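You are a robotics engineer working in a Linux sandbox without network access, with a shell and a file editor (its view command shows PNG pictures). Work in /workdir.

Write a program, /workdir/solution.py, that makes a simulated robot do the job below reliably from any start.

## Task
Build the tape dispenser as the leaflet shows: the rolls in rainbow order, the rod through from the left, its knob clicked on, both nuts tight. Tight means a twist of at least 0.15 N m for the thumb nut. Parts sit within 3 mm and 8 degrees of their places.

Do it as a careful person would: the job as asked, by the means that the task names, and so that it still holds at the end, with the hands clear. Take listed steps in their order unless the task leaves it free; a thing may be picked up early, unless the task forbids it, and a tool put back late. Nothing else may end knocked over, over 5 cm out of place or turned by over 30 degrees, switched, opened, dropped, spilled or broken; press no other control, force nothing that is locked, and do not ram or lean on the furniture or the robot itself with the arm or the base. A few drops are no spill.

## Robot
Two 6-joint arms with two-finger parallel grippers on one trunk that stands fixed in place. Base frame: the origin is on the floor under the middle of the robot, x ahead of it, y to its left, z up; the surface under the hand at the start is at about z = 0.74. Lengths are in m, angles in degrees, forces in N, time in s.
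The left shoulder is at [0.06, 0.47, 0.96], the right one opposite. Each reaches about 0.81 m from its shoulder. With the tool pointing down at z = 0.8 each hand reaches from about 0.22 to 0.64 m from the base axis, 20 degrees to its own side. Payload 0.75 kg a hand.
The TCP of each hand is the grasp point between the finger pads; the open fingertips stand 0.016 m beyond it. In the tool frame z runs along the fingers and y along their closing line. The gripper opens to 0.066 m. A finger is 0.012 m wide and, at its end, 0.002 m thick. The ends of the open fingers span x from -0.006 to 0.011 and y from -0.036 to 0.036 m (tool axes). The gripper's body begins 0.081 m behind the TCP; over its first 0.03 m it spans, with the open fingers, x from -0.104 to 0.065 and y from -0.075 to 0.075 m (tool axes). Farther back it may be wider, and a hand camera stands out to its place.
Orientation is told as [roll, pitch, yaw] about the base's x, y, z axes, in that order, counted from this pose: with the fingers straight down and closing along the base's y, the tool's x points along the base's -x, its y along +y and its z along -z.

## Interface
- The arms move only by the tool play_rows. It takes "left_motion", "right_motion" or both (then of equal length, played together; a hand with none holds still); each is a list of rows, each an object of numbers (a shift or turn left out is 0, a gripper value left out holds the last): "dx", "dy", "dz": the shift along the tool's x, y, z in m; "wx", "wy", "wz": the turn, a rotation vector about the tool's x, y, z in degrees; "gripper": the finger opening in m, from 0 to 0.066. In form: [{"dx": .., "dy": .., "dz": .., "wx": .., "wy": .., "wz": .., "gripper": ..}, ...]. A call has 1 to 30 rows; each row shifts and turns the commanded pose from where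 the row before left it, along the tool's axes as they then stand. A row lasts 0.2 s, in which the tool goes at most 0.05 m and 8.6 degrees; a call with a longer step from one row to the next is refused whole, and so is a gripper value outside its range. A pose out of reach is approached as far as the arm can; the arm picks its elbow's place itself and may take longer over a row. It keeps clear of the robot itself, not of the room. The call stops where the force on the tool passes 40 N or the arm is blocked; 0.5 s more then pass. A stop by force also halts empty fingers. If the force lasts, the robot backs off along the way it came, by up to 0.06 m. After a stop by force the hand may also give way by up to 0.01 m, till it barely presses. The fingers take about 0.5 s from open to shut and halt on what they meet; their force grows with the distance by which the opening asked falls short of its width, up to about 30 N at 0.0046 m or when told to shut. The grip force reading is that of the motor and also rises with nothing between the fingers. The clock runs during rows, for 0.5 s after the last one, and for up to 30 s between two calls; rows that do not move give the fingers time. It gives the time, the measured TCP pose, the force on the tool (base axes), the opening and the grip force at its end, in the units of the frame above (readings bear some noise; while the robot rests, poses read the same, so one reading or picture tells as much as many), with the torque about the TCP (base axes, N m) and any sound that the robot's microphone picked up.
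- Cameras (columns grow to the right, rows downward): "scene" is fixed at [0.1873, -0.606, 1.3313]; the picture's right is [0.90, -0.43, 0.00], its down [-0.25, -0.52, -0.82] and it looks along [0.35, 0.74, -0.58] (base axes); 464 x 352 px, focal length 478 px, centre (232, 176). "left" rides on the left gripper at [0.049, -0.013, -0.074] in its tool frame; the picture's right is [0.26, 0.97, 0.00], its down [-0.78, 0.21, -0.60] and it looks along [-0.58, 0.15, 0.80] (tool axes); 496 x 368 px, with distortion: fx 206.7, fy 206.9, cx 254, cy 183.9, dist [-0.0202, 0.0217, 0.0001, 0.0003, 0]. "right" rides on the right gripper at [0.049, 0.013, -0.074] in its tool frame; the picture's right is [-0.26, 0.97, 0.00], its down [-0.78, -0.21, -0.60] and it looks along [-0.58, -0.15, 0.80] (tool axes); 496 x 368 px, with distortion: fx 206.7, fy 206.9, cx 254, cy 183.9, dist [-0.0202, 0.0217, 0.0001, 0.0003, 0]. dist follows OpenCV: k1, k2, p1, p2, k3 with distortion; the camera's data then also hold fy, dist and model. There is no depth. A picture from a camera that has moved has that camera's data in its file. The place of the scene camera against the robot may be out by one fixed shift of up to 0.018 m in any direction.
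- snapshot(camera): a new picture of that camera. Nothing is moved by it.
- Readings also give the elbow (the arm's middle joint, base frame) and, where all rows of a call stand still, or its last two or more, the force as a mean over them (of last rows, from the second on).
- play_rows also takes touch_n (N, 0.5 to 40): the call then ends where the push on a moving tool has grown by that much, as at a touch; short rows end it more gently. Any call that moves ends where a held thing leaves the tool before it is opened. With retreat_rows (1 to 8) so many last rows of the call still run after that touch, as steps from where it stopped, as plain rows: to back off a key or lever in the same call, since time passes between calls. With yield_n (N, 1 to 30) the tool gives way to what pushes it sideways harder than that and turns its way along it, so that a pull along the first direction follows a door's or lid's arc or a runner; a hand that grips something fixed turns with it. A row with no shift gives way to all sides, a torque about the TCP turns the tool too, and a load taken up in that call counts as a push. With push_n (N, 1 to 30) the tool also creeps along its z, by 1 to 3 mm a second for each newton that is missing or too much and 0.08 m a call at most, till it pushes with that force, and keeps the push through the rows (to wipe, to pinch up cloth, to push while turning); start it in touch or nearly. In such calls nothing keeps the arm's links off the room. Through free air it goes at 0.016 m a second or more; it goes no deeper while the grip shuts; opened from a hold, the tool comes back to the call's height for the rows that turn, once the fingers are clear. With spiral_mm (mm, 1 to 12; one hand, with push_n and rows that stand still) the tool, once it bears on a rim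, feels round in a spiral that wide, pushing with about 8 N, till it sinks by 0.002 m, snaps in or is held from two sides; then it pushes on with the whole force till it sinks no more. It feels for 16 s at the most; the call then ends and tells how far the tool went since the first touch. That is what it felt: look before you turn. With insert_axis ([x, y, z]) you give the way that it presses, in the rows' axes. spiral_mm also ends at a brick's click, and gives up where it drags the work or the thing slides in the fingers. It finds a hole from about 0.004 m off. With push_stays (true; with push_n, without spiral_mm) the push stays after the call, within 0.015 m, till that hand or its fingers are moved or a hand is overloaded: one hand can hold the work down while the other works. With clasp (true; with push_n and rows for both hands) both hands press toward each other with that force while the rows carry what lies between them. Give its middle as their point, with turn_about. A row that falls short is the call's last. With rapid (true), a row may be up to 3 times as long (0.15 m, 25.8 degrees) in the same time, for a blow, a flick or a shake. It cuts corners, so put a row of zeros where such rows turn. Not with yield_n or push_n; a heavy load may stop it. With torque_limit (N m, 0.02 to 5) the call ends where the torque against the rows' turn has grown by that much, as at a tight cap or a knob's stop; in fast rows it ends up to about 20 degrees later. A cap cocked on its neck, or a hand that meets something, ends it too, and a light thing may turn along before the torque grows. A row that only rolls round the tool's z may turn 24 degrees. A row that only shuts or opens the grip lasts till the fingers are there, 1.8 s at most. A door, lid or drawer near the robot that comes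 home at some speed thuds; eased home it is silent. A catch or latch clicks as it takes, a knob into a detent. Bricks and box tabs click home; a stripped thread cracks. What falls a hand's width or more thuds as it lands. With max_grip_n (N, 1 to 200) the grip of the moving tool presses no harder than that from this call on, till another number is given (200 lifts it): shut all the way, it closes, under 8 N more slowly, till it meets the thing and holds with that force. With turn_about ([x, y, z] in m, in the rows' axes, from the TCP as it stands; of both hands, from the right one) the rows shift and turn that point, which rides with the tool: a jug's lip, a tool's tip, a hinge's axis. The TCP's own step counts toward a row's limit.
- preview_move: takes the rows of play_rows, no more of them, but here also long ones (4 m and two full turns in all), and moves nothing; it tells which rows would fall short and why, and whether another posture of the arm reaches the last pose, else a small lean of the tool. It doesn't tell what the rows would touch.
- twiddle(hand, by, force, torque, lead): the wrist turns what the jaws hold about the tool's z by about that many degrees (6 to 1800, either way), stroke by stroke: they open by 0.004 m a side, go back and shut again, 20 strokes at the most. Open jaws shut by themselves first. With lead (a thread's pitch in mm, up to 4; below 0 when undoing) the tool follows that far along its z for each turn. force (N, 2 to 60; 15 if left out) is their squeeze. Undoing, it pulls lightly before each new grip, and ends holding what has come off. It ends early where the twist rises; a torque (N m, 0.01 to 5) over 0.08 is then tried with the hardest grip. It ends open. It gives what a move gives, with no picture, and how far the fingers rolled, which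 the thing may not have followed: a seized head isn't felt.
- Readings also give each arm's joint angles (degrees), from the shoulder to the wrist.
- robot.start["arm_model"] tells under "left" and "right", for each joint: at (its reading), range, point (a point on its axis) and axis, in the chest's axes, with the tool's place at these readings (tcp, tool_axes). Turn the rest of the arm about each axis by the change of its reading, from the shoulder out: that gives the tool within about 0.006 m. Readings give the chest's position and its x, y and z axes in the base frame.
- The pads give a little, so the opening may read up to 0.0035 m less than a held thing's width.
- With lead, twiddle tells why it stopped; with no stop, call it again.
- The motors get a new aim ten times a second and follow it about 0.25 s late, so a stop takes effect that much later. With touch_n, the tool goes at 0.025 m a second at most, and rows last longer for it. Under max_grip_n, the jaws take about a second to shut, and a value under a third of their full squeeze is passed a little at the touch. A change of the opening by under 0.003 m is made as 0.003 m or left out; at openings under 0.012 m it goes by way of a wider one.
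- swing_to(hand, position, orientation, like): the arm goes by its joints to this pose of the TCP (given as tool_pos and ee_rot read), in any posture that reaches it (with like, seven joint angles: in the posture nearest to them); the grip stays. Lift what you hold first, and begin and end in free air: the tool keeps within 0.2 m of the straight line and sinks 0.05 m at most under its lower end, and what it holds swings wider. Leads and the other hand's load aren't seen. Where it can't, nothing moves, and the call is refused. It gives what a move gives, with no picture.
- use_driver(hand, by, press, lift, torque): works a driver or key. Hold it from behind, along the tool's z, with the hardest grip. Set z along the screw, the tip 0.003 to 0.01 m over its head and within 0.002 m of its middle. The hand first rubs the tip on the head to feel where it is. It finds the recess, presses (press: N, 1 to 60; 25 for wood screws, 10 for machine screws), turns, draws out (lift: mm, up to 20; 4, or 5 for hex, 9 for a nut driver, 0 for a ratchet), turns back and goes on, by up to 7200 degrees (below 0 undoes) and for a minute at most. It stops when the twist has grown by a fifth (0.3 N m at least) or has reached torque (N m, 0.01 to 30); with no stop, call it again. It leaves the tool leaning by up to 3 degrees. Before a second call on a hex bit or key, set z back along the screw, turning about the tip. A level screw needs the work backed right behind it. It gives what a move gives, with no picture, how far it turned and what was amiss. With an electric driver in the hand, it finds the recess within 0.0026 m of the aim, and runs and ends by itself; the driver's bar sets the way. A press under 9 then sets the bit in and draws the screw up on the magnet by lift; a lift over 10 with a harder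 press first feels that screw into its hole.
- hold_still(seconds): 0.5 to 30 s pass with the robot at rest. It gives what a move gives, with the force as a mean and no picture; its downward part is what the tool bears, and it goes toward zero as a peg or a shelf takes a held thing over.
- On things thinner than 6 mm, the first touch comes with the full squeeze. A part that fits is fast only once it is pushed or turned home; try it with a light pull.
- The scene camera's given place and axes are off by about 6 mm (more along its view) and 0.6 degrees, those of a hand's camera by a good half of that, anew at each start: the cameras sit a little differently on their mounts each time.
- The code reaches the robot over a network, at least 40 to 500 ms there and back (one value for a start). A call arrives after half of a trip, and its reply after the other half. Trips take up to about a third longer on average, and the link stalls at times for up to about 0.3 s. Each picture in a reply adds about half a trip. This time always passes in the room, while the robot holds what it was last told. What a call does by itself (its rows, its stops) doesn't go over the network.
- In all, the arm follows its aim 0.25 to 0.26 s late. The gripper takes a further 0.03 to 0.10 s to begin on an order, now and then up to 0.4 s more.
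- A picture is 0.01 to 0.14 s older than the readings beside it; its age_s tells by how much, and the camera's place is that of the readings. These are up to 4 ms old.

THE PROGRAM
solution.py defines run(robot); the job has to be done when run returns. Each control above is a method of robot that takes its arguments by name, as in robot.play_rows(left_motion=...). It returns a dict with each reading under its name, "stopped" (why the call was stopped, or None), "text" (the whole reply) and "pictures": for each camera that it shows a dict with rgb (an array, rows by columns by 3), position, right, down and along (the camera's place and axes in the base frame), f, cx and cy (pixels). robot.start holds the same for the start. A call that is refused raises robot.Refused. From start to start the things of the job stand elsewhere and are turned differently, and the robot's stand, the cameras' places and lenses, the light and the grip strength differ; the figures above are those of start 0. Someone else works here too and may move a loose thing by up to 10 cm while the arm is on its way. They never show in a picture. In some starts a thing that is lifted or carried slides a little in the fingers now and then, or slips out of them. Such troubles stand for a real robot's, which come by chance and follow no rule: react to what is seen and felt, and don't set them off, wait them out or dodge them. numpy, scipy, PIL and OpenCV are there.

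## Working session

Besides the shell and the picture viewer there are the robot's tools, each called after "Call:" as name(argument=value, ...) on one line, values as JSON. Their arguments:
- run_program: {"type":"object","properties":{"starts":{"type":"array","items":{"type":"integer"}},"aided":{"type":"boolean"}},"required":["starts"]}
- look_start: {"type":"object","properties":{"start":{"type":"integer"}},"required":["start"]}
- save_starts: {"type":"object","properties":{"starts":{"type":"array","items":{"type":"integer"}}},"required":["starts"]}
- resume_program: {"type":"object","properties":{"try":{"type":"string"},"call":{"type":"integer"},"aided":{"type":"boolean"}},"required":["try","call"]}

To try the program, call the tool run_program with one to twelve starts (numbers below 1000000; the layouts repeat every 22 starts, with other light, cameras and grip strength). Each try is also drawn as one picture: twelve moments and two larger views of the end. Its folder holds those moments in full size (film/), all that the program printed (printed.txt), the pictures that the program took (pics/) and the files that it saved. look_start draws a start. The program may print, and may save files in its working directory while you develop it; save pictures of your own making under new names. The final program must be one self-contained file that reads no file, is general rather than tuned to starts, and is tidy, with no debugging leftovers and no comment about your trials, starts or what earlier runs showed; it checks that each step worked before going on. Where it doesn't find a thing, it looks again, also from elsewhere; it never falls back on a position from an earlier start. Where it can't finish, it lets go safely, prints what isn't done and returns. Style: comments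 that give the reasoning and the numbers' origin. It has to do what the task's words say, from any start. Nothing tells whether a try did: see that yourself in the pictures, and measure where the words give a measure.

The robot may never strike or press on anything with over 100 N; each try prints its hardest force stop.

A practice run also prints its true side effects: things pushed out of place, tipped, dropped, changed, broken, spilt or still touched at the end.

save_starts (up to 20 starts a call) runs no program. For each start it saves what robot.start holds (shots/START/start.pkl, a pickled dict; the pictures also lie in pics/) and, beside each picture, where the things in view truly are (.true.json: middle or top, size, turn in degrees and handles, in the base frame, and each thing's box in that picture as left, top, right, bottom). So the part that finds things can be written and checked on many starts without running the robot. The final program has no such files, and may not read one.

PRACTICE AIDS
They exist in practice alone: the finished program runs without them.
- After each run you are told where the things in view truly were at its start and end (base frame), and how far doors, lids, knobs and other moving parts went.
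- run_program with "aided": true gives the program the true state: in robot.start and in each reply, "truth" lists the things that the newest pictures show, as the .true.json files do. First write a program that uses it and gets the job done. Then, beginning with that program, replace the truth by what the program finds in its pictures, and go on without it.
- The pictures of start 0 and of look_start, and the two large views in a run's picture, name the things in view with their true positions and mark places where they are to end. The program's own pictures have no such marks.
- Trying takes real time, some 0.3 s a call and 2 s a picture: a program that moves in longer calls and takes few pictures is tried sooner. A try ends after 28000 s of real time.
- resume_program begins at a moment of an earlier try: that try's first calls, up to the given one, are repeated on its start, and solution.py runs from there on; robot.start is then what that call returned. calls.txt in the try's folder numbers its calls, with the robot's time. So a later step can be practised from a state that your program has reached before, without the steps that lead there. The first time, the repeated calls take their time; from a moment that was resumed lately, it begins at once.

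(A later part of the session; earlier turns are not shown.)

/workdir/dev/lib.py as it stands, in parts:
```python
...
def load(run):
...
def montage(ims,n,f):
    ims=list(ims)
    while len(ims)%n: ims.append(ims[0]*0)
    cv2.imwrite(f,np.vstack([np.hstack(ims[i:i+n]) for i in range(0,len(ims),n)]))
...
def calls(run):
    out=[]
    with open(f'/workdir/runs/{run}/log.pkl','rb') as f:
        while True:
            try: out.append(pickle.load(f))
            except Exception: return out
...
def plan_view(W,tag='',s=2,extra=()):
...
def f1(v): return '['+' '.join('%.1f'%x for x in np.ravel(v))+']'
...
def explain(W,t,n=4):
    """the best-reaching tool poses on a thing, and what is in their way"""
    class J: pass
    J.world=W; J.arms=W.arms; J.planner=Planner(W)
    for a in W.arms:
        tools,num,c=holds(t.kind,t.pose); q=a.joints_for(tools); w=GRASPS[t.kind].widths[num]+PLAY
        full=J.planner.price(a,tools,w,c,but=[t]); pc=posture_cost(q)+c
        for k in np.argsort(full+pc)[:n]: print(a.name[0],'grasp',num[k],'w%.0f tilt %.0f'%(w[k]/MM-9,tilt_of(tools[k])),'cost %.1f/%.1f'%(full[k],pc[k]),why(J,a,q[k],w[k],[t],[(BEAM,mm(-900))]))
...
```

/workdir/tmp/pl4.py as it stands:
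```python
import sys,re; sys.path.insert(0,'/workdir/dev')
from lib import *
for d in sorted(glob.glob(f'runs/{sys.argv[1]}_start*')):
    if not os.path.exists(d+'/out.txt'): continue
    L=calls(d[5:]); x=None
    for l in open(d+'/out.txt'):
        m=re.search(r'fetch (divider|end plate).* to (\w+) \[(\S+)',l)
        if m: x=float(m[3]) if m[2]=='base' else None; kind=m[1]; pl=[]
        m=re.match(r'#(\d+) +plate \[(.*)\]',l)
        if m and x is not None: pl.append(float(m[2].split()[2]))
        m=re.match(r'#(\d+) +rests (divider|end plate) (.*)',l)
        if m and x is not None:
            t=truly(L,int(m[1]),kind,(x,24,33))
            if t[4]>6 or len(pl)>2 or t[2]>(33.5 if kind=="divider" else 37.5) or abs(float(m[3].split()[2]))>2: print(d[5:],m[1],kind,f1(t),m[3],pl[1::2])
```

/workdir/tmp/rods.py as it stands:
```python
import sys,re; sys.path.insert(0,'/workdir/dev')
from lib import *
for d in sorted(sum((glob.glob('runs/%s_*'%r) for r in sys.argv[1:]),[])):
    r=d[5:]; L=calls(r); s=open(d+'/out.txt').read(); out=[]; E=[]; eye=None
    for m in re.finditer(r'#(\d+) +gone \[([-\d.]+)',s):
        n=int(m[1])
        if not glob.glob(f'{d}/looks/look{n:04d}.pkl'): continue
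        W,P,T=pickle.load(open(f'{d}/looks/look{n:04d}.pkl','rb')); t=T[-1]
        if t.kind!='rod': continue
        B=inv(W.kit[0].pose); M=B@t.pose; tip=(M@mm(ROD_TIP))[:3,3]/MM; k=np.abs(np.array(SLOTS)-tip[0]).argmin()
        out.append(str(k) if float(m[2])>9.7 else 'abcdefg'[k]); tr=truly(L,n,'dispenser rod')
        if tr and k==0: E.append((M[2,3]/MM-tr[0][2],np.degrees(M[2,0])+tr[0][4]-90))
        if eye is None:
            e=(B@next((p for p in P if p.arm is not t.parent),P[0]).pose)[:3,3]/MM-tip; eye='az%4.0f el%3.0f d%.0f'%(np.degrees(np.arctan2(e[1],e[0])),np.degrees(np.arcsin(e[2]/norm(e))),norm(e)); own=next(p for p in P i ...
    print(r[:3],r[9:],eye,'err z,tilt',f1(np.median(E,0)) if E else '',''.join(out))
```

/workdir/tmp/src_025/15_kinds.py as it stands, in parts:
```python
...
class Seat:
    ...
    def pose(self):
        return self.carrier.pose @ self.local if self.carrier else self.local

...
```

Call:
run_program(starts=[44,55,57,65,66,67,68,70,71,72,73,74], aided=true)

```text
start 44: the program ran to its end; ended at 2514 s after 1292 calls; force stops 0; side effects: none; picture: runs/025_start44/film.png
truly, at the start (base frame, m): dispenser base middle [0.424, -0.151, 0.767], turned 57.0 degrees; end plate middle [0.423, 0.222, 0.776], turned -99.0 degrees; end plate middle [0.394, 0.038, 0.776], turned -99.0 degrees; divider middle [0.418, 0.191, 0.772], turned -99.0 degrees; divider middle [0.413, 0.16, 0.772], turned -99.0 degrees; divider middle [0.408, 0.13, 0.772], turned -99.0 degrees; divider middle [0.403, 0.099, 0.772], turned -99.0 degrees; divider middle [0.398, 0.068, 0.772], turned -99.0 degrees; spotted tape roll middle [0.507, 0.134, 0.769], turned -86.0 degrees; spotted tape roll middle [0.5, 0.236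, 0.769], turned -86.0 degrees; spotted tape roll middle [0.511, 0.066, 0.769], turned -86.0 degrees; spotted tape roll middle [0.502, 0.202, 0.769], turned -86.0 degrees; spotted tape roll middle [0.509, 0.1, 0.769], turned -86.0 degrees; spotted tape roll middle [0.504, 0.168, 0.769], turned -86.0 degrees; dispenser rod middle [0.62, 0.141, 0.762], turned -179.0 degrees; tear bar middle [0.532, 0.299, 0.746], turned -169.0 degrees
truly, at the end (base frame, m): dispenser base middle [0.291, 0.161, 0.767], turned -100.0 degrees; end plate middle [0.3, 0.077, 0.776], turned -100.0 degrees; end plate middle [0.328, 0.235, 0.776], turned -101.0 degrees; divider middle [0.323, 0.208, 0.772], turned -101.0 degrees; divider middle [0.319, 0.182, 0.772], turned -101.0 degrees; divider middle [0.314, 0.156, 0.772], turned -100.0 degrees; divider middle [0.309, 0.131, 0.772], turned -100.0 degrees; spotted tape roll middle [0.326, 0.219, 0.771], turned -100.0 degrees; spotted tape roll middle [0.321, 0.194, 0.771], turned -100.0 degrees; spotted tape roll middle [0.316, 0.169, 0.771], turned -100.0 degrees; spotted tape roll middle [0.312, 0.144, 0.771], turned -100.0 degrees; dispenser rod middle [0.314, 0.16, 0.772], turned 170.0 degrees; tear bar middle [0.249, 0.169, 0.774], turned -100.0 degrees; thumb nut middle [0.262, 0.237, 0.787], turned -143.0 degrees; fabric stamp middle [0.292, -0.455, 0.766], turned -87.0 degrees; fabric stamp middle [0.292, -0.39, 0.766], turned -99.0 degrees

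start 55: the program ran to its end; ended at 2330 s after 1213 calls; force stops 0; side effects: none; picture: runs/025_start55/film.png
truly, at the start (base frame, m): dispenser base middle [0.422, -0.265, 0.767], turned -70.0 degrees; end plate middle [0.428, 0.121, 0.776], turned -94.0 degrees; end plate middle [0.416, -0.065, 0.776], turned -94.0 degrees; divider middle [0.426, 0.09, 0.772], turned -94.0 degrees; divider middle [0.424, 0.059, 0.772], turned -94.0 degrees; divider middle [0.422, 0.028, 0.772], turned -94.0 degrees; divider middle [0.42, -0.003, 0.772], turned -94.0 degrees; divider middle [0.418, -0.034, 0.772], turned -94.0 degrees; spotted tape roll middle [0.519, -0.015, 0.769], turned -93.0 degrees; spotted tape roll middle [0.637, 0.136, 0.747], turned -170.0 degrees; spotted tape roll middle [0.515, -0.083, 0.769], turned -93.0 degrees; spotted tape roll middle [0.523, 0.053, 0.769], turned -93.0 degrees; spotted tape roll middle [0.517, -0.049, 0.769], turned -93.0 degrees; spotted tape roll middle [0.521, 0.019, 0.769], turned -93.0 degrees; dispenser rod middle [0.638, -0.104, 0.762], turned -177.0 degrees; tear bar middle [0.592, -0.105, 0.762], turned -87.0 degrees
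truly, at the end (base frame, m): dispenser base middle [0.29, 0.066, 0.767], turned -96.0 degrees; end plate middle [0.322, 0.143, 0.776], turned -96.0 degrees; end plate middle [0.306, -0.016, 0.776], turned -96.0 degrees; divider middle [0.314, 0.064, 0.772], turned -96.0 degrees; divider middle [0.319, 0.115, 0.772], turned -96.0 degrees; divider middle [0.312, 0.038, 0.772], turned 84.0 degrees; divider middle [0.317, 0.089, 0.772], turned -96.0 degrees; divider middle [0.308, 0.012, 0.772], turned -96.0 degrees; spotted tape roll middle [0.321, 0.128, 0.771], turned -96.0 degrees; spotted tape roll middle [0.318, 0.103, 0.771], turned -96.0 degrees; spotted tape roll middle [0.315, 0.076, 0.771], turned -96.0 degrees; spotted tape roll middle [0.312, 0.05, 0.771], turned -96.0 degrees; spotted tape roll middle [0.31, 0.025, 0.771], turned -96.0 degrees; spotted tape roll middle [0.307, -0.002, 0.771], turned 84.0 degrees; dispenser rod middle [0.314, 0.068, 0.772], turned 174.0 degrees; tear bar middle [0.248, 0.07, 0.774], turned -96.0 degrees

start 57: the program ran to its end; ended at 2468 s after 1227 calls; force stops 0; side effects: none; picture: runs/025_start57/film.png
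truly, at the start (base frame, m): dispenser base middle [0.371, -0.081, 0.767], turned 16.0 degrees; end plate middle [0.394, 0.225, 0.776], turned -85.0 degrees; end plate middle [0.41, 0.04, 0.776], turned -85.0 degrees; divider middle [0.397, 0.194, 0.772], turned -85.0 degrees; divider middle [0.399, 0.164, 0.772], turned -85.0 degrees; divider middle [0.402, 0.133, 0.772], turned -85.0 degrees; divider middle [0.405, 0.102, 0.772], turned -85.0 degrees; divider middle [0.408, 0.071, 0.772], turned -85.0 degrees; spotted tape roll middle [0.499, 0.141, 0.769], turned -96.0 degrees; spotted tape roll middle [0.348, 0.297, 0.747], turned -149.0 degrees; spotted tape roll middle [0.493, 0.073, 0.769], turned -96.0 degrees; spotted tape roll middle [0.575, 0.269, 0.747], turned 153.0 degrees; spotted tape roll middle [0.496, 0.107, 0.769], turned -96.0 degrees; spotted tape roll middle [0.503, 0.175, 0.769], turned -96.0 degrees; dispenser rod middle [0.63, 0.101, 0.762], turned -179.0 degrees; tear bar middle [0.583, 0.101, 0.762], turned -89.0 degrees
truly, at the end (base frame, m): dispenser base middle [0.29, 0.015, 0.767], turned -89.0 degrees; end plate middle [0.312, 0.097, 0.776], turned -88.0 degrees; end plate middle [0.316, -0.064, 0.776], turned -88.0 degrees; divider middle [0.313, 0.068, 0.772], turned -88.0 degrees; divider middle [0.315, -0.01, 0.772], turned -88.0 degrees; divider middle [0.315, -0.036, 0.772], turned -88.0 degrees; divider middle [0.314, 0.016, 0.772], turned -88.0 degrees; divider middle [0.314, 0.042, 0.772], turned -88.0 degrees; spotted tape roll middle [0.312, 0.082, 0.771], turned -89.0 degrees; spotted tape roll middle [0.313, 0.055, 0.771], turned -89.0 degrees; spotted tape roll middle [0.314, 0.029, 0.771], turned -89.0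 degrees; spotted tape roll middle [0.314, 0.003, 0.771], turned -89.0 degrees; spotted tape roll middle [0.315, -0.023, 0.771], turned -89.0 degrees; spotted tape roll middle [0.316, -0.048, 0.771], turned -89.0 degrees; dispenser rod middle [0.314, 0.021, 0.772], turned -179.0 degrees; tear bar middle [0.249, 0.015, 0.774], turned -88.0 degrees

start 65: the program ran to its end; ended at 3465 s after 1791 calls; force stops 0; side effects: none; picture: runs/025_start65/film.png
truly, at the start (base frame, m): dispenser base middle [0.407, -0.13, 0.767], turned 118.0 degrees; end plate middle [0.312, 0.201, 0.776], turned -69.0 degrees; end plate middle [0.377, 0.026, 0.776], turned -69.0 degrees; divider middle [0.322, 0.172, 0.772], turned -69.0 degrees; divider middle [0.333, 0.143, 0.772], turned -69.0 degrees; divider middle [0.344, 0.113, 0.772], turned -69.0 degrees; divider middle [0.355, 0.084, 0.772], turned -69.0 degrees; divider middle [0.366, 0.055, 0.772], turned -69.0 degrees; spotted tape roll middle [0.502, 0.139, 0.769], turned -89.0 degrees; spotted tape roll middle [0.297, 0.282, 0.747], turned 21.0 degrees; spotted tape roll middle [0.503, 0.071, 0.769], turned -89.0 degrees; spotted tape roll middle [0.364, 0.293, 0.747], turned 68.0 degrees; spotted tape roll middle [0.502, 0.105, 0.769], turned -89.0 degrees; spotted tape roll middle [0.502, 0.173, 0.769], turned -89.0 degrees; dispenser rod middle [0.641, 0.148, 0.762], turned 174.0 degrees; tear bar middle [0.566, -0.087, 0.746], turned 72.0 degrees
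truly, at the end (base frame, m): dispenser base middle [0.311, -0.139, 0.767], turned -104.0 degrees; end plate middle [0.354, -0.067, 0.776], turned 76.0 degrees; end plate middle [0.315, -0.223, 0.776], turned -104.0 degrees; divider middle [0.322, -0.195, 0.772], turned 76.0 degrees; divider middle [0.347, -0.094, 0.772], turned 76.0 degrees; divider middle [0.328, -0.171, 0.772], turned 76.0 degrees; divider middle [0.34, -0.12, 0.772], turned 76.0 degrees; divider middle [0.334, -0.145, 0.772], turned 76.0 degrees; spotted tape roll middle [0.344, -0.107, 0.771], turned -104.0 degrees; spotted tape roll middle [0.337, -0.133, 0.771], turned -104.0 degrees; spotted tape roll middle [0.331, -0.158, 0.771], turned -104.0 degrees; spotted tape roll middle [0.325, -0.184, 0.771], turned -104.0 degrees; spotted tape roll middle [0.318, -0.208, 0.771], turned -104.0 degrees; dispenser rod middle [0.335, -0.14, 0.772], turned 166.0 degrees; tear bar middle [0.27, -0.129, 0.774], turned 76.0 degrees; rod knob middle [0.311, -0.237, 0.772], turned 166.0 degrees

start 66: the program ran to its end; ended at 2155 s after 1111 calls; force stops 0; side effects: none; picture: runs/025_start66/film.png
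truly, at the start (base frame, m): dispenser base middle [0.424, -0.151, 0.767], turned 57.0 degrees; end plate middle [0.423, 0.222, 0.776], turned -99.0 degrees; end plate middle [0.394, 0.038, 0.776], turned -99.0 degrees; divider middle [0.418, 0.191, 0.772], turned -99.0 degrees; divider middle [0.413, 0.16, 0.772], turned -99.0 degrees; divider middle [0.408, 0.13, 0.772], turned -99.0 degrees; divider middle [0.403, 0.099, 0.772], turned -99.0 degrees; divider middle [0.398, 0.068, 0.772], turned -99.0 degrees; spotted tape roll middle [0.507, 0.134, 0.769], turned -86.0 degrees; spotted tape roll middle [0.5, 0.236, 0.769], turned -86.0 degrees; spotted tape roll middle [0.511, 0.066, 0.769], turned -86.0 degrees; spotted tape roll middle [0.502, 0.202, 0.769], turned -86.0 degrees; spotted tape roll middle [0.509, 0.1, 0.769], turned -86.0 degrees; spotted tape roll middle [0.504, 0.168, 0.769], turned -86.0 degrees; dispenser rod middle [0.62, 0.141, 0.762], turned -179.0 degrees; tear bar middle [0.532, 0.299, 0.746], turned -169.0 degrees
truly, at the end (base frame, m): dispenser base middle [0.297, 0.152, 0.767], turned -95.0 degrees; end plate middle [0.328, 0.23, 0.776], turned -95.0 degrees; end plate middle [0.314, 0.07, 0.776], turned -95.0 degrees; divider middle [0.323, 0.176, 0.772], turned -95.0 degrees; divider middle [0.317, 0.098, 0.772], turned -95.0 degrees; divider middle [0.321, 0.15, 0.772], turned -95.0 degrees; divider middle [0.325, 0.202, 0.772], turned -95.0 degrees; divider middle [0.319, 0.124, 0.772], turned -95.0 degrees; spotted tape roll middle [0.326, 0.214, 0.771], turned -95.0 degrees; spotted tape roll middle [0.324, 0.188, 0.771], turned -95.0 degrees; spotted tape roll middle [0.322, 0.163, 0.771], turned -95.0 degrees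; spotted tape roll middle [0.32, 0.137, 0.771], turned -95.0 degrees; spotted tape roll middle [0.317, 0.111, 0.771], turned -95.0 degrees; spotted tape roll middle [0.315, 0.085, 0.771], turned -95.0 degrees; dispenser rod middle [0.321, 0.154, 0.772], turned 175.0 degrees; tear bar middle [0.255, 0.156, 0.774], turned -95.0 degrees

start 67: the program ran to its end; ended at 2102 s after 1110 calls; force stops 0; side effects: none; picture: runs/025_start67/film.png
truly, at the start (base frame, m): dispenser base middle [0.417, -0.133, 0.767], turned 63.0 degrees; end plate middle [0.412, 0.229, 0.776], turned -107.0 degrees; end plate middle [0.358, 0.051, 0.776], turned -107.0 degrees; divider middle [0.403, 0.199, 0.772], turned -107.0 degrees; divider middle [0.394, 0.17, 0.772], turned -107.0 degrees; divider middle [0.385, 0.14, 0.772], turned -107.0 degrees; divider middle [0.376, 0.11, 0.772], turned -107.0 degrees; divider middle [0.367, 0.081, 0.772], turned -107.0 degrees; spotted tape roll middle [0.494, 0.126, 0.769], turned -91.0 degrees; spotted tape roll middle [0.602, 0.274, 0.747], turned -83.0 degrees; spotted tape roll middle [0.493, 0.058, 0.769], turned -91.0 degrees; spotted tape roll middle [0.407, 0.304, 0.747], turned 92.0 degrees; spotted tape roll middle [0.494, 0.092, 0.769], turned -91.0 degrees; spotted tape roll middle [0.495, 0.16, 0.769], turned -91.0 degrees; dispenser rod middle [0.627, 0.113, 0.762], turned 175.0 degrees; tear bar middle [0.581, 0.118, 0.762], turned -95.0 degrees
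truly, at the end (base frame, m): dispenser base middle [0.295, -0.079, 0.767], turned -109.0 degrees; end plate middle [0.293, -0.163, 0.776], turned 71.0 degrees; end plate middle [0.344, -0.01, 0.776], turned -108.0 degrees; divider middle [0.335, -0.037, 0.772], turned -109.0 degrees; divider middle [0.319, -0.087, 0.772], turned -108.0 degrees; divider middle [0.327, -0.062, 0.772], turned -109.0 degrees; divider middle [0.31, -0.112, 0.772], turned -108.0 degrees; divider middle [0.302, -0.136, 0.772], turned -108.0 degrees; spotted tape roll middle [0.33, -0.051, 0.771], turned -109.0 degrees; spotted tape roll middle [0.322, -0.075, 0.771], turned -109.0 degrees; spotted tape roll middle [0.314, -0.1, 0.771], turned -109.0 degrees; spotted tape roll middle [0.306, -0.123, 0.771], turned -109.0 degrees; spotted tape roll middle [0.297, -0.149, 0.771], turned -109.0 degrees; dispenser rod middle [0.32, -0.083, 0.772], turned 162.0 degrees; tear bar middle [0.256, -0.067, 0.774], turned -109.0 degrees; rod knob middle [0.288, -0.178, 0.772], turned 162.0 degrees

start 68: the program ran to its end; ended at 2064 s after 1059 calls; force stops 0; side effects: none; picture: runs/025_start68/film.png
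truly, at the start (base frame, m): dispenser base middle [0.399, -0.216, 0.767], turned -41.0 degrees; end plate middle [0.398, 0.154, 0.776], turned -92.0 degrees; end plate middle [0.392, -0.032, 0.776], turned -92.0 degrees; divider middle [0.397, 0.123, 0.772], turned -92.0 degrees; divider middle [0.396, 0.092, 0.772], turned -92.0 degrees; divider middle [0.395, 0.061, 0.772], turned -92.0 degrees; divider middle [0.394, 0.03, 0.772], turned -92.0 degrees; divider middle [0.393, -0.001, 0.772], turned -92.0 degrees; spotted tape roll middle [0.524, 0.059, 0.769], turned -90.0 degrees; spotted tape roll middle [0.557, 0.221, 0.76], turned 136.0 degrees; spotted tape roll middle [0.524, -0.009, 0.769], turned -90.0 degrees; spotted tape roll middle [0.524, 0.127, 0.769], turned -90.0 degrees; spotted tape roll middle [0.524, 0.025, 0.769], turned -90.0 degrees; spotted tape roll middle [0.524, 0.093, 0.769], turned -90.0 degrees; dispenser rod middle [0.641, 0.051, 0.762], turned -173.0 degrees; tear bar middle [0.595, 0.046, 0.762], turned -83.0 degrees
truly, at the end (base frame, m): dispenser base middle [0.262, 0.023, 0.767], turned 86.0 degrees; end plate middle [0.234, -0.056, 0.776], turned -93.0 degrees; divider middle [0.239, 0.024, 0.772], turned -93.0 degrees; divider middle [0.242, 0.076, 0.772], turned -94.0 degrees; divider middle [0.237, -0.002, 0.772], turned -93.0 degrees; divider middle [0.235, -0.028, 0.772], turned -94.0 degrees; divider middle [0.24, 0.05, 0.772], turned -93.0 degrees; spotted tape roll middle [0.236, -0.014, 0.771], turned 86.0 degrees; spotted tape roll middle [0.238, 0.012, 0.771], turned -94.0 degrees; spotted tape roll middle [0.239, 0.037, 0.771], turned -94.0 degrees; spotted tape roll middle [0.241, 0.063, 0.771], turned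 -94.0 degrees; tear bar middle [0.304, 0.02, 0.774], turned -94.0 degrees; thumb nut middle [0.309, 0.09, 0.787], turned -20.0 degrees; thumb nut middle [0.3, -0.05, 0.787], turned -42.0 degrees; fabric stamp middle [0.292, -0.49, 0.766], turned -99.0 degrees; fabric stamp middle [0.292, -0.555, 0.766], turned -87.0 degrees

start 70: the program ran to its end; ended at 2402 s after 1143 calls; force stops 0; side effects: none; picture: runs/025_start70/film.png
truly, at the start (base frame, m): dispenser base middle [0.347, -0.204, 0.767], turned -158.0 degrees; end plate middle [0.403, 0.137, 0.776], turned -109.0 degrees; end plate middle [0.344, -0.039, 0.776], turned -109.0 degrees; divider middle [0.393, 0.108, 0.772], turned -109.0 degrees; divider middle [0.383, 0.078, 0.772], turned -109.0 degrees; divider middle [0.374, 0.049, 0.772], turned -109.0 degrees; divider middle [0.364, 0.02, 0.772], turned -109.0 degrees; divider middle [0.354, -0.01, 0.772], turned -109.0 degrees; spotted tape roll middle [0.503, 0.059, 0.769], turned -92.0 degrees; spotted tape roll middle [0.507, 0.16, 0.769], turned -92.0 degrees; spotted tape roll middle [0.5, -0.009, 0.769], turned -92.0 degrees; spotted tape roll middle [0.506, 0.126, 0.769], turned -92.0 degrees; spotted tape roll middle [0.502, 0.025, 0.769], turned -92.0 degrees; spotted tape roll middle [0.504, 0.092, 0.769], turned -92.0 degrees; dispenser rod middle [0.643, 0.042, 0.762], turned -170.0 degrees; tear bar middle [0.597, 0.035, 0.762], turned -80.0 degrees
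truly, at the end (base frame, m): dispenser base middle [0.309, -0.185, 0.767], turned -109.0 degrees; end plate middle [0.358, -0.116, 0.776], turned -108.0 degrees; end plate middle [0.307, -0.269, 0.776], turned -109.0 degrees; divider middle [0.316, -0.242, 0.772], turned -108.0 degrees; divider middle [0.324, -0.217, 0.772], turned 72.0 degrees; divider middle [0.349, -0.143, 0.772], turned -108.0 degrees; divider middle [0.34, -0.168, 0.772], turned 72.0 degrees; divider middle [0.332, -0.193, 0.772], turned -108.0 degrees; spotted tape roll middle [0.353, -0.131, 0.771], turned -109.0 degrees; spotted tape roll middle [0.344, -0.156, 0.771], turned -109.0 degrees; spotted tape roll middle [0.336, -0.181, 0.771], turned 71.0 degrees; spotted tape roll middle [0.328, -0.204, 0.771], turned -109.0 degrees; spotted tape roll middle [0.32, -0.229, 0.771], turned 71.0 degrees; spotted tape roll middle [0.312, -0.254, 0.771], turned -109.0 degrees; tear bar middle [0.27, -0.172, 0.774], turned -108.0 degrees; rod knob middle [0.303, -0.283, 0.772], turned -18.0 degrees

start 71: the program ran to its end; ended at 2547 s after 1303 calls; force stops 0; side effects: none; picture: runs/025_start71/film.png
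truly, at the start (base frame, m): dispenser base middle [0.418, -0.219, 0.767], turned 20.0 degrees; end plate middle [0.434, 0.243, 0.776], turned -92.0 degrees; end plate middle [0.426, 0.057, 0.776], turned -92.0 degrees; divider middle [0.433, 0.212, 0.772], turned -92.0 degrees; divider middle [0.431, 0.181, 0.772], turned -92.0 degrees; divider middle [0.43, 0.15, 0.772], turned -92.0 degrees; divider middle [0.429, 0.119, 0.772], turned -92.0 degrees; divider middle [0.428, 0.088, 0.772], turned -92.0 degrees; spotted tape roll middle [0.51, 0.14, 0.769], turned -90.0 degrees; spotted tape roll middle [0.512, 0.316, 0.747], turned -95.0 degrees; spotted tape roll middle [0.546, 0.016, 0.761], turned -5.0 degrees; spotted tape roll middle [0.548, 0.264, 0.761], turned 74.0 degrees; spotted tape roll middle [0.51, 0.106, 0.769], turned -90.0 degrees; spotted tape roll middle [0.51, 0.174, 0.769], turned -90.0 degrees; dispenser rod middle [0.647, 0.173, 0.762], turned -177.0 degrees; tear bar middle [0.347, 0.07, 0.746], turned 83.0 degrees
truly, at the end (base frame, m): dispenser base middle [0.241, 0.174, 0.767], turned 88.0 degrees; end plate middle [0.221, 0.256, 0.776], turned -92.0 degrees; end plate middle [0.213, 0.095, 0.776], turned -92.0 degrees; divider middle [0.217, 0.175, 0.772], turned -93.0 degrees; divider middle [0.218, 0.201, 0.772], turned -93.0 degrees; divider middle [0.22, 0.227, 0.772], turned -92.0 degrees; divider middle [0.215, 0.123, 0.772], turned -92.0 degrees; divider middle [0.216, 0.149, 0.772], turned -93.0 degrees; spotted tape roll middle [0.214, 0.111, 0.771], turned -92.0 degrees; spotted tape roll middle [0.215, 0.137, 0.771], turned -92.0 degrees; spotted tape roll middle [0.217, 0.163, 0.771], turned -92.0 degrees; spotted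 tape roll middle [0.218, 0.189, 0.771], turned 88.0 degrees; spotted tape roll middle [0.219, 0.215, 0.771], turned -92.0 degrees; spotted tape roll middle [0.22, 0.241, 0.771], turned -92.0 degrees; tear bar middle [0.284, 0.173, 0.774], turned 87.0 degrees; rod knob middle [0.222, 0.271, 0.772], turned 177.0 degrees

start 72: the program ran to its end; ended at 2240 s after 1088 calls; force stops 0; side effects: none; picture: runs/025_start72/film.png
truly, at the start (base frame, m): dispenser base middle [0.382, -0.092, 0.767], turned 25.0 degrees; end plate middle [0.393, 0.255, 0.776], turned -112.0 degrees; end plate middle [0.324, 0.083, 0.776], turned -112.0 degrees; divider middle [0.382, 0.227, 0.772], turned -112.0 degrees; divider middle [0.37, 0.198, 0.772], turned -112.0 degrees; divider middle [0.358, 0.169, 0.772], turned -112.0 degrees; divider middle [0.347, 0.14, 0.772], turned -112.0 degrees; divider middle [0.335, 0.112, 0.772], turned -112.0 degrees; spotted tape roll middle [0.483, 0.182, 0.769], turned -85.0 degrees; spotted tape roll middle [0.474, 0.284, 0.769], turned -85.0 degrees; spotted tape roll middle [0.625, -0.01, 0.761], turned 156.0 degrees; spotted tape roll middle [0.477, 0.25, 0.769], turned -85.0 degrees; spotted tape roll middle [0.486, 0.148, 0.769], turned -85.0 degrees; spotted tape roll middle [0.48, 0.216, 0.769], turned -85.0 degrees; dispenser rod middle [0.638, 0.122, 0.762], turned 178.0 degrees; tear bar middle [0.591, 0.125, 0.762], turned -92.0 degrees
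truly, at the end (base frame, m): dispenser base middle [0.316, -0.068, 0.767], turned -113.0 degrees; end plate middle [0.37, -0.003, 0.776], turned -113.0 degrees; end plate middle [0.307, -0.152, 0.776], turned -113.0 degrees; divider middle [0.359, -0.03, 0.772], turned -113.0 degrees; divider middle [0.319, -0.126, 0.772], turned 67.0 degrees; divider middle [0.329, -0.102, 0.772], turned 67.0 degrees; divider middle [0.348, -0.053, 0.772], turned 67.0 degrees; divider middle [0.338, -0.077, 0.772], turned 67.0 degrees; spotted tape roll middle [0.363, -0.019, 0.771], turned -113.0 degrees; spotted tape roll middle [0.353, -0.042, 0.771], turned 67.0 degrees; spotted tape roll middle [0.343, -0.066, 0.771], turned -113.0 degrees; spotted tape roll middle [0.333, -0.089, 0.771], turned -113.0 degrees; spotted tape roll middle [0.323, -0.113, 0.771], turned -113.0 degrees; spotted tape roll middle [0.313, -0.138, 0.771], turned 67.0 degrees; dispenser rod middle [0.341, -0.074, 0.772], turned 157.0 degrees; tear bar middle [0.278, -0.053, 0.774], turned -113.0 degrees

start 73: the program ran to its end; ended at 2123 s after 1050 calls; force stops 0; side effects: none; picture: runs/025_start73/film.png
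truly, at the start (base frame, m): dispenser base middle [0.394, -0.132, 0.767], turned 130.0 degrees; end plate middle [0.298, 0.243, 0.776], turned -71.0 degrees; end plate middle [0.358, 0.067, 0.776], turned -71.0 degrees; divider middle [0.308, 0.214, 0.772], turned -71.0 degrees; divider middle [0.318, 0.185, 0.772], turned -71.0 degrees; divider middle [0.328, 0.155, 0.772], turned -71.0 degrees; divider middle [0.338, 0.126, 0.772], turned -71.0 degrees; divider middle [0.348, 0.097, 0.772], turned -71.0 degrees; spotted tape roll middle [0.485, 0.131, 0.769], turned -81.0 degrees; spotted tape roll middle [0.463, 0.292, 0.747], turned -63.0 degrees; spotted tape roll middle [0.496, 0.064, 0.769], turned -81.0 degrees; spotted tape roll middle [0.559, 0.302, 0.747], turned 0.0 degrees; spotted tape roll middle [0.491, 0.097, 0.769], turned -81.0 degrees; spotted tape roll middle [0.48, 0.164, 0.769], turned -81.0 degrees; dispenser rod middle [0.64, 0.115, 0.762], turned 177.0 degrees; tear bar middle [0.589, 0.149, 0.762], turned -83.0 degrees
truly, at the end (base frame, m): dispenser base middle [0.3, -0.062, 0.767], turned -108.0 degrees; end plate middle [0.348, 0.007, 0.776], turned 72.0 degrees; end plate middle [0.298, -0.146, 0.776], turned 72.0 degrees; divider middle [0.331, -0.045, 0.772], turned 72.0 degrees; divider middle [0.323, -0.07, 0.772], turned 72.0 degrees; divider middle [0.339, -0.02, 0.772], turned 72.0 degrees; divider middle [0.314, -0.094, 0.772], turned 72.0 degrees; divider middle [0.306, -0.119, 0.772], turned 72.0 degrees; spotted tape roll middle [0.343, -0.008, 0.771], turned -108.0 degrees; spotted tape roll middle [0.335, -0.032, 0.771], turned -108.0 degrees; spotted tape roll middle [0.327, -0.057, 0.771], turned -108.0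 degrees; spotted tape roll middle [0.318, -0.083, 0.771], turned -108.0 degrees; dispenser rod middle [0.325, -0.065, 0.772], turned 162.0 degrees; tear bar middle [0.26, -0.049, 0.774], turned -108.0 degrees; thumb nut middle [0.281, 0.017, 0.787], turned 24.0 degrees; thumb nut middle [0.238, -0.116, 0.787], turned 129.0 degrees

start 74: the program ran to its end; ended at 2418 s after 1070 calls; force stops 6, the hardest at 40 N; side effects: roll knob is still touched; picture: runs/025_start74/film.png
truly, at the start (base frame, m): dispenser base middle [0.452, -0.238, 0.767], turned -104.0 degrees; end plate middle [0.311, 0.064, 0.776], turned -99.0 degrees; end plate middle [0.283, -0.12, 0.776], turned -99.0 degrees; divider middle [0.306, 0.034, 0.772], turned -99.0 degrees; divider middle [0.302, 0.003, 0.772], turned -99.0 degrees; divider middle [0.297, -0.028, 0.772], turned -99.0 degrees; divider middle [0.292, -0.058, 0.772], turned -99.0 degrees; divider middle [0.287, -0.089, 0.772], turned -99.0 degrees; spotted tape roll middle [0.437, 0.01, 0.769], turned -84.0 degrees; spotted tape roll middle [0.395, 0.185, 0.747], turned -118.0 degrees; spotted tape roll middle [0.444, -0.057, 0.769], turned -84.0 degrees; spotted tape roll middle [0.602, 0.144, 0.747], turned 122.0 degrees; spotted tape roll middle [0.44, -0.023, 0.769], turned -84.0 degrees; spotted tape roll middle [0.468, 0.066, 0.761], turned 11.0 degrees; dispenser rod middle [0.612, -0.013, 0.762], turned 180.0 degrees; tear bar middle [0.588, -0.287, 0.757], turned -86.0 degrees
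truly, at the end (base frame, m): dispenser base middle [0.394, -0.255, 0.767], turned -69.0 degrees; end plate middle [0.388, -0.172, 0.776], turned -69.0 degrees; end plate middle [0.445, -0.321, 0.776], turned -69.0 degrees; divider middle [0.407, -0.222, 0.772], turned 111.0 degrees; divider middle [0.426, -0.27, 0.772], turned -69.0 degrees; divider middle [0.435, -0.295, 0.772], turned -69.0 degrees; divider middle [0.398, -0.197, 0.772], turned -69.0 degrees; divider middle [0.417, -0.247, 0.772], turned -69.0 degrees; spotted tape roll middle [0.393, -0.186, 0.771], turned 110.0 degrees; spotted tape roll middle [0.402, -0.21, 0.771], turned -69.0 degrees; spotted tape roll middle [0.411, -0.234, 0.771], turned -69.0 degrees; spotted tape roll middle [0.421, -0.259, 0.771], turned 111.0 degrees; spotted tape roll middle [0.43, -0.282, 0.771], turned -69.0 degrees; spotted tape roll middle [0.439, -0.306, 0.771], turned -69.0 degrees; dispenser rod middle [0.414, -0.243, 0.773], turned -160.0 degrees; tear bar middle [0.588, -0.287, 0.757], turned -86.0 degrees
```

```bash
cd /workdir && ./ov 025 | cut -c1-400; python tmp/rods.py 025; python tmp/pl4.py 025; grep -h "wrench" runs/025_*/out.txt
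```

```text
44: #591 knob does not go home; #961 nut is not tight yet; #1178 nut is not tight yet; #1292 done t=2514
55: #612 knob does not go home; #867 nut is not tight yet; #1083 nut is not tight yet; #1213 done t=2330
57: #302 divider has left the fingers; #571 right hand finds no clear way; #1227 done t=2468
65: #439 divider does not go home; #556 divider does not go home; #692 divider does not go home; #820 divider does not go home; #890 jaws did not close on the divider as they should; #1370 jaws did not close on the bar as they should; #1791 done t=3465
66: #145 red roll has left the fingers; #711 jaws did not close on the nut as they should; #890 no hand can take the nut; #935 no hand can take the nut; #979 no hand can take the nut; #1023 no hand can take the nut; #1067 no hand can take the nut; #1111 no hand can take the nut; 
67: #74 jaws did not close on the green roll as they sho; #1110 done t=2102
68: #1059 done t=2064
70: #375 divider cannot be put in place as it is held; #761 jaws did not close on the nut as they should; #1143 done t=2402
71: #389 divider has left the fingers; #452 jaws did not close on the divider as they should; #511 divider had to be laid out anew; #1258 base NS; #1303 done t=2547
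72: #357 divider does not go home; #1088 done t=2240
73: #1050 done t=2123
74: #454 end plate does not go home; #568 rod NS; #772 knob does not go home; #807 knob does not go home; #866 knob does not go home; #969 knob does not go home; #1006 knob does not go home; #1070 knob does not go home; 
025 44 az -58 el 42 d184 own-tip 0 err z,tilt [0.9 0.1] 01234
025 55 az -95 el 51 d275 own-tip 0 err z,tilt [-0.0 0.0] 01234
025 57 az -97 el 42 d198 own-tip 0 err z,tilt [1.4 1.5] aaa01234
025 65 az -91 el 44 d201 own-tip 1 err z,tilt [-0.2 -0.4] 01234
025 66 az -63 el 42 d139 own-tip 0 err z,tilt [0.6 -0.0] 01234
025 67 az -87 el 43 d150 own-tip 0 err z,tilt [0.6 0.2] 01234
025 68 az  93 el 49 d183 own-tip 1 err z,tilt [1.0 -0.1] 01234
025 70 az -95 el 43 d159 own-tip 1 err z,tilt [-0.5 -0.5] 01234
025 71 az -89 el 60 d151 own-tip 0 err z,tilt [-0.4 0.6] 01234
025 72 az -99 el 45 d154 own-tip 0 err z,tilt [-0.9 -0.1] a01234
025 73 az -87 el 42 d150 own-tip 0 err z,tilt [0.2 -0.2] 01234
025 74 az-108 el 38 d161 own-tip 0 err z,tilt [2.0 -0.7] 0123456
025_start72 386 divider [-25.8 24.9 32.0 0.0 0.0] [-0.1 0.2 -0.4 -0.1 -0.1 0.1] [8.9, 2.9]
025_start74 480 end plate [-79.9 24.6 36.0 0.0 0.0] [0.1 0.1 0.0 -0.1 -0.1 0.1] [10.8, 4.2]
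#957    wrench [ 0.14 -0.05 -0.04  0.02] 22.4 [-1.9 0.4 -0.6]
#1030    wrench [ 0.28  0.31  0.26  0.18] 23.8 [1.6 -0.5 0.3]
#1174    wrench [ 0.09 -0.10 -0.05  0.11] 22.2 [-2.3 1.6 -2.9]
#1243    wrench [ 0.42  0.29  0.17  0.09] 24.0 [-0.8 -1.5 -1.4]
#863    wrench [ 0.05  0.07 -0.14 -0.05] 22.4 [-2.9 -0.8 -2.5]
#931    wrench [ 0.32  0.32  0.11  0.18] 24.0 [3.3 -1.6 -1.6]
#1079    wrench [ 0.13  0.12  0.06 -0.01] 23.0 [-3.3 -0.6 -2.5]
#1163    wrench [ 0.45  0.24  0.29  0.17] 24.0 [1.1 -0.7 -1.6]
#1040    wrench [ 0.35  0.39  0.30  0.27] 23.8 [-1.6 -0.7 0.3]
#1178    wrench [ 0.23  0.47  0.32  0.36] 23.5 [-0.4 -0.1 0.3]
#1603    wrench [ 0.40  0.57  0.32  0.23] 23.7 [-1.8 0.4 0.6]
#1742    wrench [ 0.38  0.49  0.47  0.23] 23.7 [-1.0 0.2 0.1]
#886    wrench [ 0.39  0.40  0.30  0.16] 23.8 [-1.7 0.5 -1.2]
#905    wrench [ 0.54  0.39  0.35  0.24] 23.8 [-2.0 0.1 0.4]
#1061    wrench [ 0.46  0.35  0.14  0.04] 23.8 [-1.7 0.3 0.0]
#861    wrench [ 0.33  0.49  0.46  0.22] 23.6 [-0.8 0.5 0.6]
#1010    wrench [ 0.23  0.32  0.40  0.35] 22.9 [-0.6 0.6 1.6]
#954    wrench [ 0.38  0.23  0.15  0.05] 23.9 [-1.1 -0.2 -0.9]
#1094    wrench [ 0.42  0.38  0.27  0.02] 23.8 [-1.5 -0.1 0.2]
#1103    wrench [ 0.41  0.33  0.11  0.13] 23.7 [-2.4 -0.2 -0.1]
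#1254    wrench [ 0.24  0.22  0.14 -0.03] 23.1 [-2.1 -1.4 0.8]
#914    wrench [ 0.13  0.20  0.14  0.07] 23.8 [-2.4 -0.3 -1.6]
#1039    wrench [ 0.35  0.26  0.23  0.07] 24.0 [-1.1 0.2 -0.3]
#859    wrench [ 0.49  0.36  0.29  0.19] 23.7 [-1.4 0.0 -0.7]
#1001    wrench [ 0.30  0.29  0.29  0.22] 23.7 [-2.1 0.1 -1.2]
```

```bash
cd /workdir && R=025 W=150 ./q 44 925 1034 | head -50; python - <<'E'
import sys; sys.path.insert(0,'/workdir/dev')
from lib import *
for r,ns in (('025_start44',(940,946,950,953,955,957,961,1160,1168,1174)),('025_start55',(845,856,863,1070,1079))):
    L=calls(r)
    def by(n): return next(t for k in range(n,-1,-1) for t in L[k]['r'].get('truth',[]) if t['name']=='dispenser base')
    print([(n,by(n)['yaw']) for n in ns])
E
```

```text
#925 twist -290 q6 160 [-0.23, -0.17, 0.05] [0.7 0.0 -3.2]
#928 stroke [-0.0 -0.1 0.6 -0.3 -0.8 -0.2] 22.6
#932 twist 290 q6 -129 [0.1, 0.33, 0.15] [3.1 -1.7 7.1]
#936 twist -289 q6 159 [-0.23, -0.18, 0.0] [-0.5 0.6 -2.3]
#941 stroke [0.6 -0.5 0.9 -0.3 -0.9 0.0] 23.8
 #944 play_rows {'stopped': 'stopped in row 22 (left hand): the torque grew by the amount asked; the commanded pose is now the measured 
#944 twist 290 q6 -40 [-0.08, 0.16, -0.14] [3.8 -3.4 4.3]
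#948 LOW nut 0.44/39 [0.6 0.2 0.0 0.0 0.0 0.0]
#951 stroke [0.2 -0.3 0.7 -0.4 -0.3 0.1] 24.0
#953 twist 6 q6 -44 [0.2, 0.27, 0.2] [3.6 -6.3 14.2]
#954 twist 6 q6 -50 [0.03, -0.07, 0.01] [1.3 -2.9 10.8]
#955 twist 6 q6 -56 [-0.26, -0.19, 0.02] [2.0 0.4 8.1]
#956 twist 6 q6 -61 [-0.36, -0.32, 0.08] [-2.1 4.9 9.5]
#957 wrench [ 0.14 -0.05 -0.04 0.02] 22.4 [-1.9 0.4 -0.6]
#961 LOW base 0.52/554 [0.9 0.4 0.0 0.0 -0.0 -0.7]
#961 LOW nut 0.32/38 [-0.3 -0.5 -0.0 0.0 0.0 0.0]
#961 nut [0.1 -0.2 0.1]
Looking again: a nut is not tight yet
#961 == STATE trouble t=1829 cpu=143 mem=313
#1006 == STATE survey t=1914 cpu=154 mem=313
#1011 stroke [0.2 -0.2 -0.2 0.0 0.1 0.1] 22.2
 #1013 play_rows {'stopped': 'stopped in row 4 (left hand): the torque grew by the amount asked; the commanded pose is now the measured o
#1013 twist 290 q6 152 [0.27, 0.3, 0.07] [3.7 -3.3 3.0]
#1024 stroke [0.9 -0.4 0.0 -0.2 -0.3 -0.5] 23.0
#1026 twist 6 q6 147 [-0.37, -0.22, 0.34] [0.3 0.3 11.3]
#1027 twist 6 q6 141 [0.19, 0.1, 0.37] [5.1 -4.1 10.7]
#1028 twist 6 q6 135 [0.18, 0.12, 0.32] [5.6 -2.7 12.4]
#1029 twist 6 q6 129 [-0.26, -0.19, 0.24] [3.0 -0.1 8.7]
#1030 wrench [ 0.28 0.31 0.26 0.18] 23.8 [1.6 -0.5 0.3]
#1034 nut [0.0 -0.3 -0.0]
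#1034 fetch nut right 0.6 lean 19 to base [70.0 -42.0 47.5]
[(940, -96.0), (946, -96.0), (950, -96.0), (953, -97.0), (955, -97.0), (957, -97.0), (961, -97.0), (1160, -99.0), (1168, -99.0), (1174, -99.0)]
[(845, -89.0), (856, -89.0), (863, -89.0), (1070, -96.0), (1079, -96.0)]
```

```bash
cd /workdir && R=025 W=170 ./p 66 696 712; R=025 W=170 ./q 66 712 770 | grep -v feed | head; R=025 W=170 ./q 74 690 870 | grep -v LOW
```

```text
#701 see lr base 0.89/1169 d0.4,0.1 | bar 0.96/211 d0.3,0.5
#701 rests bar [-0.2 0.2 -0.1 -0.3 -0.1 0.4]
#701 == STATE t=1268 cpu=121 mem=315
#701 fetch nut right 7.6 lean 45 to base [-70.0 -42.0 47.5]
#704 see r nut 0.97/30 d0.8,1.2
#708 grip nut [1.1 0.1 -0.7 -0.3 0.4 -0.1] width 0.0 of 24
Looking again: the jaws did not close on the nut as they should
#711 == STATE trouble t=1290 cpu=121 mem=315
#757 LOW nut 0.05/440 [0.5 0.1 1.2 0.1 -0.4 0.0]
#757 LOW nut 0.05/0 [0.5 0.1 1.2 0.1 -0.4 0.0]
#757 == STATE survey t=1384 cpu=135 mem=315
#757 fetch nut right 0.8 lean 16 to base [70.0 -42.0 47.5]
#762 grip nut [-0.8 0.3 -1.1 0.1 -0.3 -0.1] width 23.8 of 24
#735 == STATE survey t=1620 cpu=210 mem=288
#735 fetch knob right 4.3 lean 16 to base [95.0 24.0 33.0]
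#740 grip knob [0.7 0.4 1.1 -0.1 0.1 0.0] width 21.0 of 22
#753 pushed to -0.4 of 1.0, seen [-0.4 0.0 0.0 -0.0 0.0 -0.0] [-13.4 26.9 4.1]
#763 feed 0 aim [0.0 0.0 0.0] start [0.0 -0.4 0.1]
#764 gone [-9.7 -1.5 -1.3] [13.7 1.2 -5.6]
#765 squeeze 3 [2.9 0.3 -0.2] [-2.0 0.2 0.3] [8.6 -0.6 -0.4] [0.4 -0.1 0.4]
#766 squeeze 5 [10.5 8.7 2.1] [-1.6 0.1 0.0] [-7.2 -0.7 2.8] [1.2 0.2 2.5]
 #767 play_rows {'stopped': 'stopped in row 4 (left hand): the force on the tool passed its limit at 40 N (the readings are from after t
#767 squeeze 7 [2.4 7.9 2.0] [-1.0 0.1 -0.1] [10.8 0.1 0.5] [1.7 0.1 3.3]
Looking again: the knob does not go home
#772 == STATE trouble t=1716 cpu=212 mem=288
#789 pushed to -0.6 of 1.0, seen [-0.6 0.0 0.0 0.0 -0.0 0.0] [-12.6 27.3 4.3]
#797 feed 0 aim [0.0 0.0 0.0] start [-0.8 0.4 -0.0]
#798 gone [-10.2 -0.1 -1.1] [15.7 1.4 -6.3]
#799 squeeze 3 [5.4 0.5 0.9] [-0.4 -0.7 -0.2] [13.4 1.4 -0.1] [1.3 -0.1 1.3]
#800 squeeze 5 [8.0 -2.0 0.6] [-0.7 -1.3 -0.4] [-29.7 0.1 0.8] [1.0 -0.1 1.4]
#801 squeeze 7 [10.9 0.6 3.8] [-0.4 -1.9 -0.3] [-32.0 0.3 3.8] [1.7 -0.2 3.2]
 #802 play_rows {'stopped': 'stopped in row 3 (left hand): the force on the tool passed its limit at 40 N (the readings are from after t
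#802 squeeze 9 [3.0 9.2 1.2] [0.4 -1.9 -0.6] [5.8 0.9 -0.1] [2.2 -0.2 3.6]
Looking again: the knob does not go home
#807 == STATE trouble t=1782 cpu=214 mem=288
#849 pushed to -0.2 of 1.0, seen [-0.2 0.0 0.0 -0.0 -0.0 0.0] [-15.8 20.7 7.0]
#855 feed 0 aim [0.0 0.0 0.0] start [0.2 -0.2 0.3]
#856 gone [-8.9 -0.9 -1.8] [12.9 0.4 -7.2]
#857 squeeze 3 [1.7 -2.9 0.3] [-2.0 -0.6 0.9] [-11.9 -2.2 0.1] [0.1 0.6 0.0]
#858 squeeze 5 [7.7 5.2 2.8] [-1.8 -0.8 0.7] [-26.0 -3.2 3.4] [1.0 0.4 2.1]
#859 squeeze 7 [11.6 1.2 6.2] [-1.2 -0.9 0.6] [-17.2 0.9 4.7] [1.9 0.0 3.0]
#860 squeeze 9 [10.5 -7.7 7.4] [-1.0 -0.9 0.3] [-33.9 -3.5 6.9] [2.2 -0.0 3.2]
 #861 play_rows {'stopped': 'stopped in row 4 (left hand): the force on the tool passed its limit at 40 N (the readings are from after t
#861 squeeze 11 [2.9 8.3 1.3] [-0.4 -1.0 -0.4] [7.0 1.6 -0.7] [3.9 0.3 3.5]
Looking again: the knob does not go home
#866 == STATE trouble t=1938 cpu=245 mem=288
```

```bash
cd /workdir && python - <<'E'
import sys; sys.path.insert(0,'/workdir/dev')
from lib import *
ims=[]
for n in (46,701,757,935):
    F=sorted(glob.glob('runs/025_start66/state*.pkl')); f=min(F,key=lambda f:abs(int(f[-8:-4])-n)); J=pickle.load(open(f,'rb')); W=J.world
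    print(f,[ (f1(t.pose[:3,3]/MM),f1(t.pose[:3,2])) for t in W.all('nut')]); ims.append(plan_view(W,str(n),2))
montage(ims,2,'tmp/a.png')
explain(W,[t for t in W.all('nut') if not t.fast][0])
L=calls('025_start66')
last=None
for n,l in enumerate(L):
    c=[(t['centre'],t['tilt']) for t in l['r'].get('truth',[]) if 'nut' in t['name']]
    if c and c!=last and n<760: print(n,c); last=c
E
```

```text
runs/025_start66/state0046.pkl [('[599.8 -180.0 747.7]', '[-0.0 0.0 1.0]'), ('[655.2 -74.8 747.2]', '[-0.0 0.0 1.0]')]
runs/025_start66/state0701.pkl [('[599.6 -179.9 747.9]', '[-0.0 0.0 1.0]'), ('[655.0 -74.8 747.6]', '[-0.0 0.0 1.0]')]
runs/025_start66/state0757.pkl [('[599.6 -179.9 748.0]', '[-0.0 0.0 1.0]'), ('[668.6 -15.8 747.5]', '[-0.0 0.0 1.0]')]
runs/025_start66/state0935.pkl [('[251.8 83.6 787.6]', '[-0.0 -0.0 1.0]'), ('[668.3 -16.0 747.7]', '[-0.0 0.0 1.0]')]
l grasp 0 w24 tilt 2 cost 2000.0/2000.0 [38.5 78.4 11.4 -0.6 89.1 2.9] roll rack -6.9, rest 7.8
l grasp 1 w24 tilt 2 cost 2000.0/2000.0 [38.5 78.4 11.4 -0.6 89.1 2.9] roll rack -6.9, rest 7.8
l grasp 0 w24 tilt 2 cost 2000.0/2000.0 [38.6 78.4 11.4 -0.6 89.1 -7.1] roll rack -6.7, rest 6.5
l grasp 1 w24 tilt 2 cost 2000.0/2000.0 [38.6 78.4 11.4 -0.6 89.1 -7.1] roll rack -6.7, rest 6.5
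r grasp 1 w24 tilt 2 cost 2000.0/2000.0 [37.1 78.3 11.4 -0.7 90.3 3.2] 
r grasp 0 w24 tilt 2 cost 2000.0/2000.0 [37.1 78.3 11.4 -0.7 90.3 3.2] 
r grasp 0 w24 tilt 2 cost 2000.0/2000.0 [37.2 78.3 11.4 -0.7 90.3 -6.8] 
r grasp 1 w24 tilt 2 cost 2000.0/2000.0 [37.2 78.3 11.4 -0.7 90.3 -6.8] 
```

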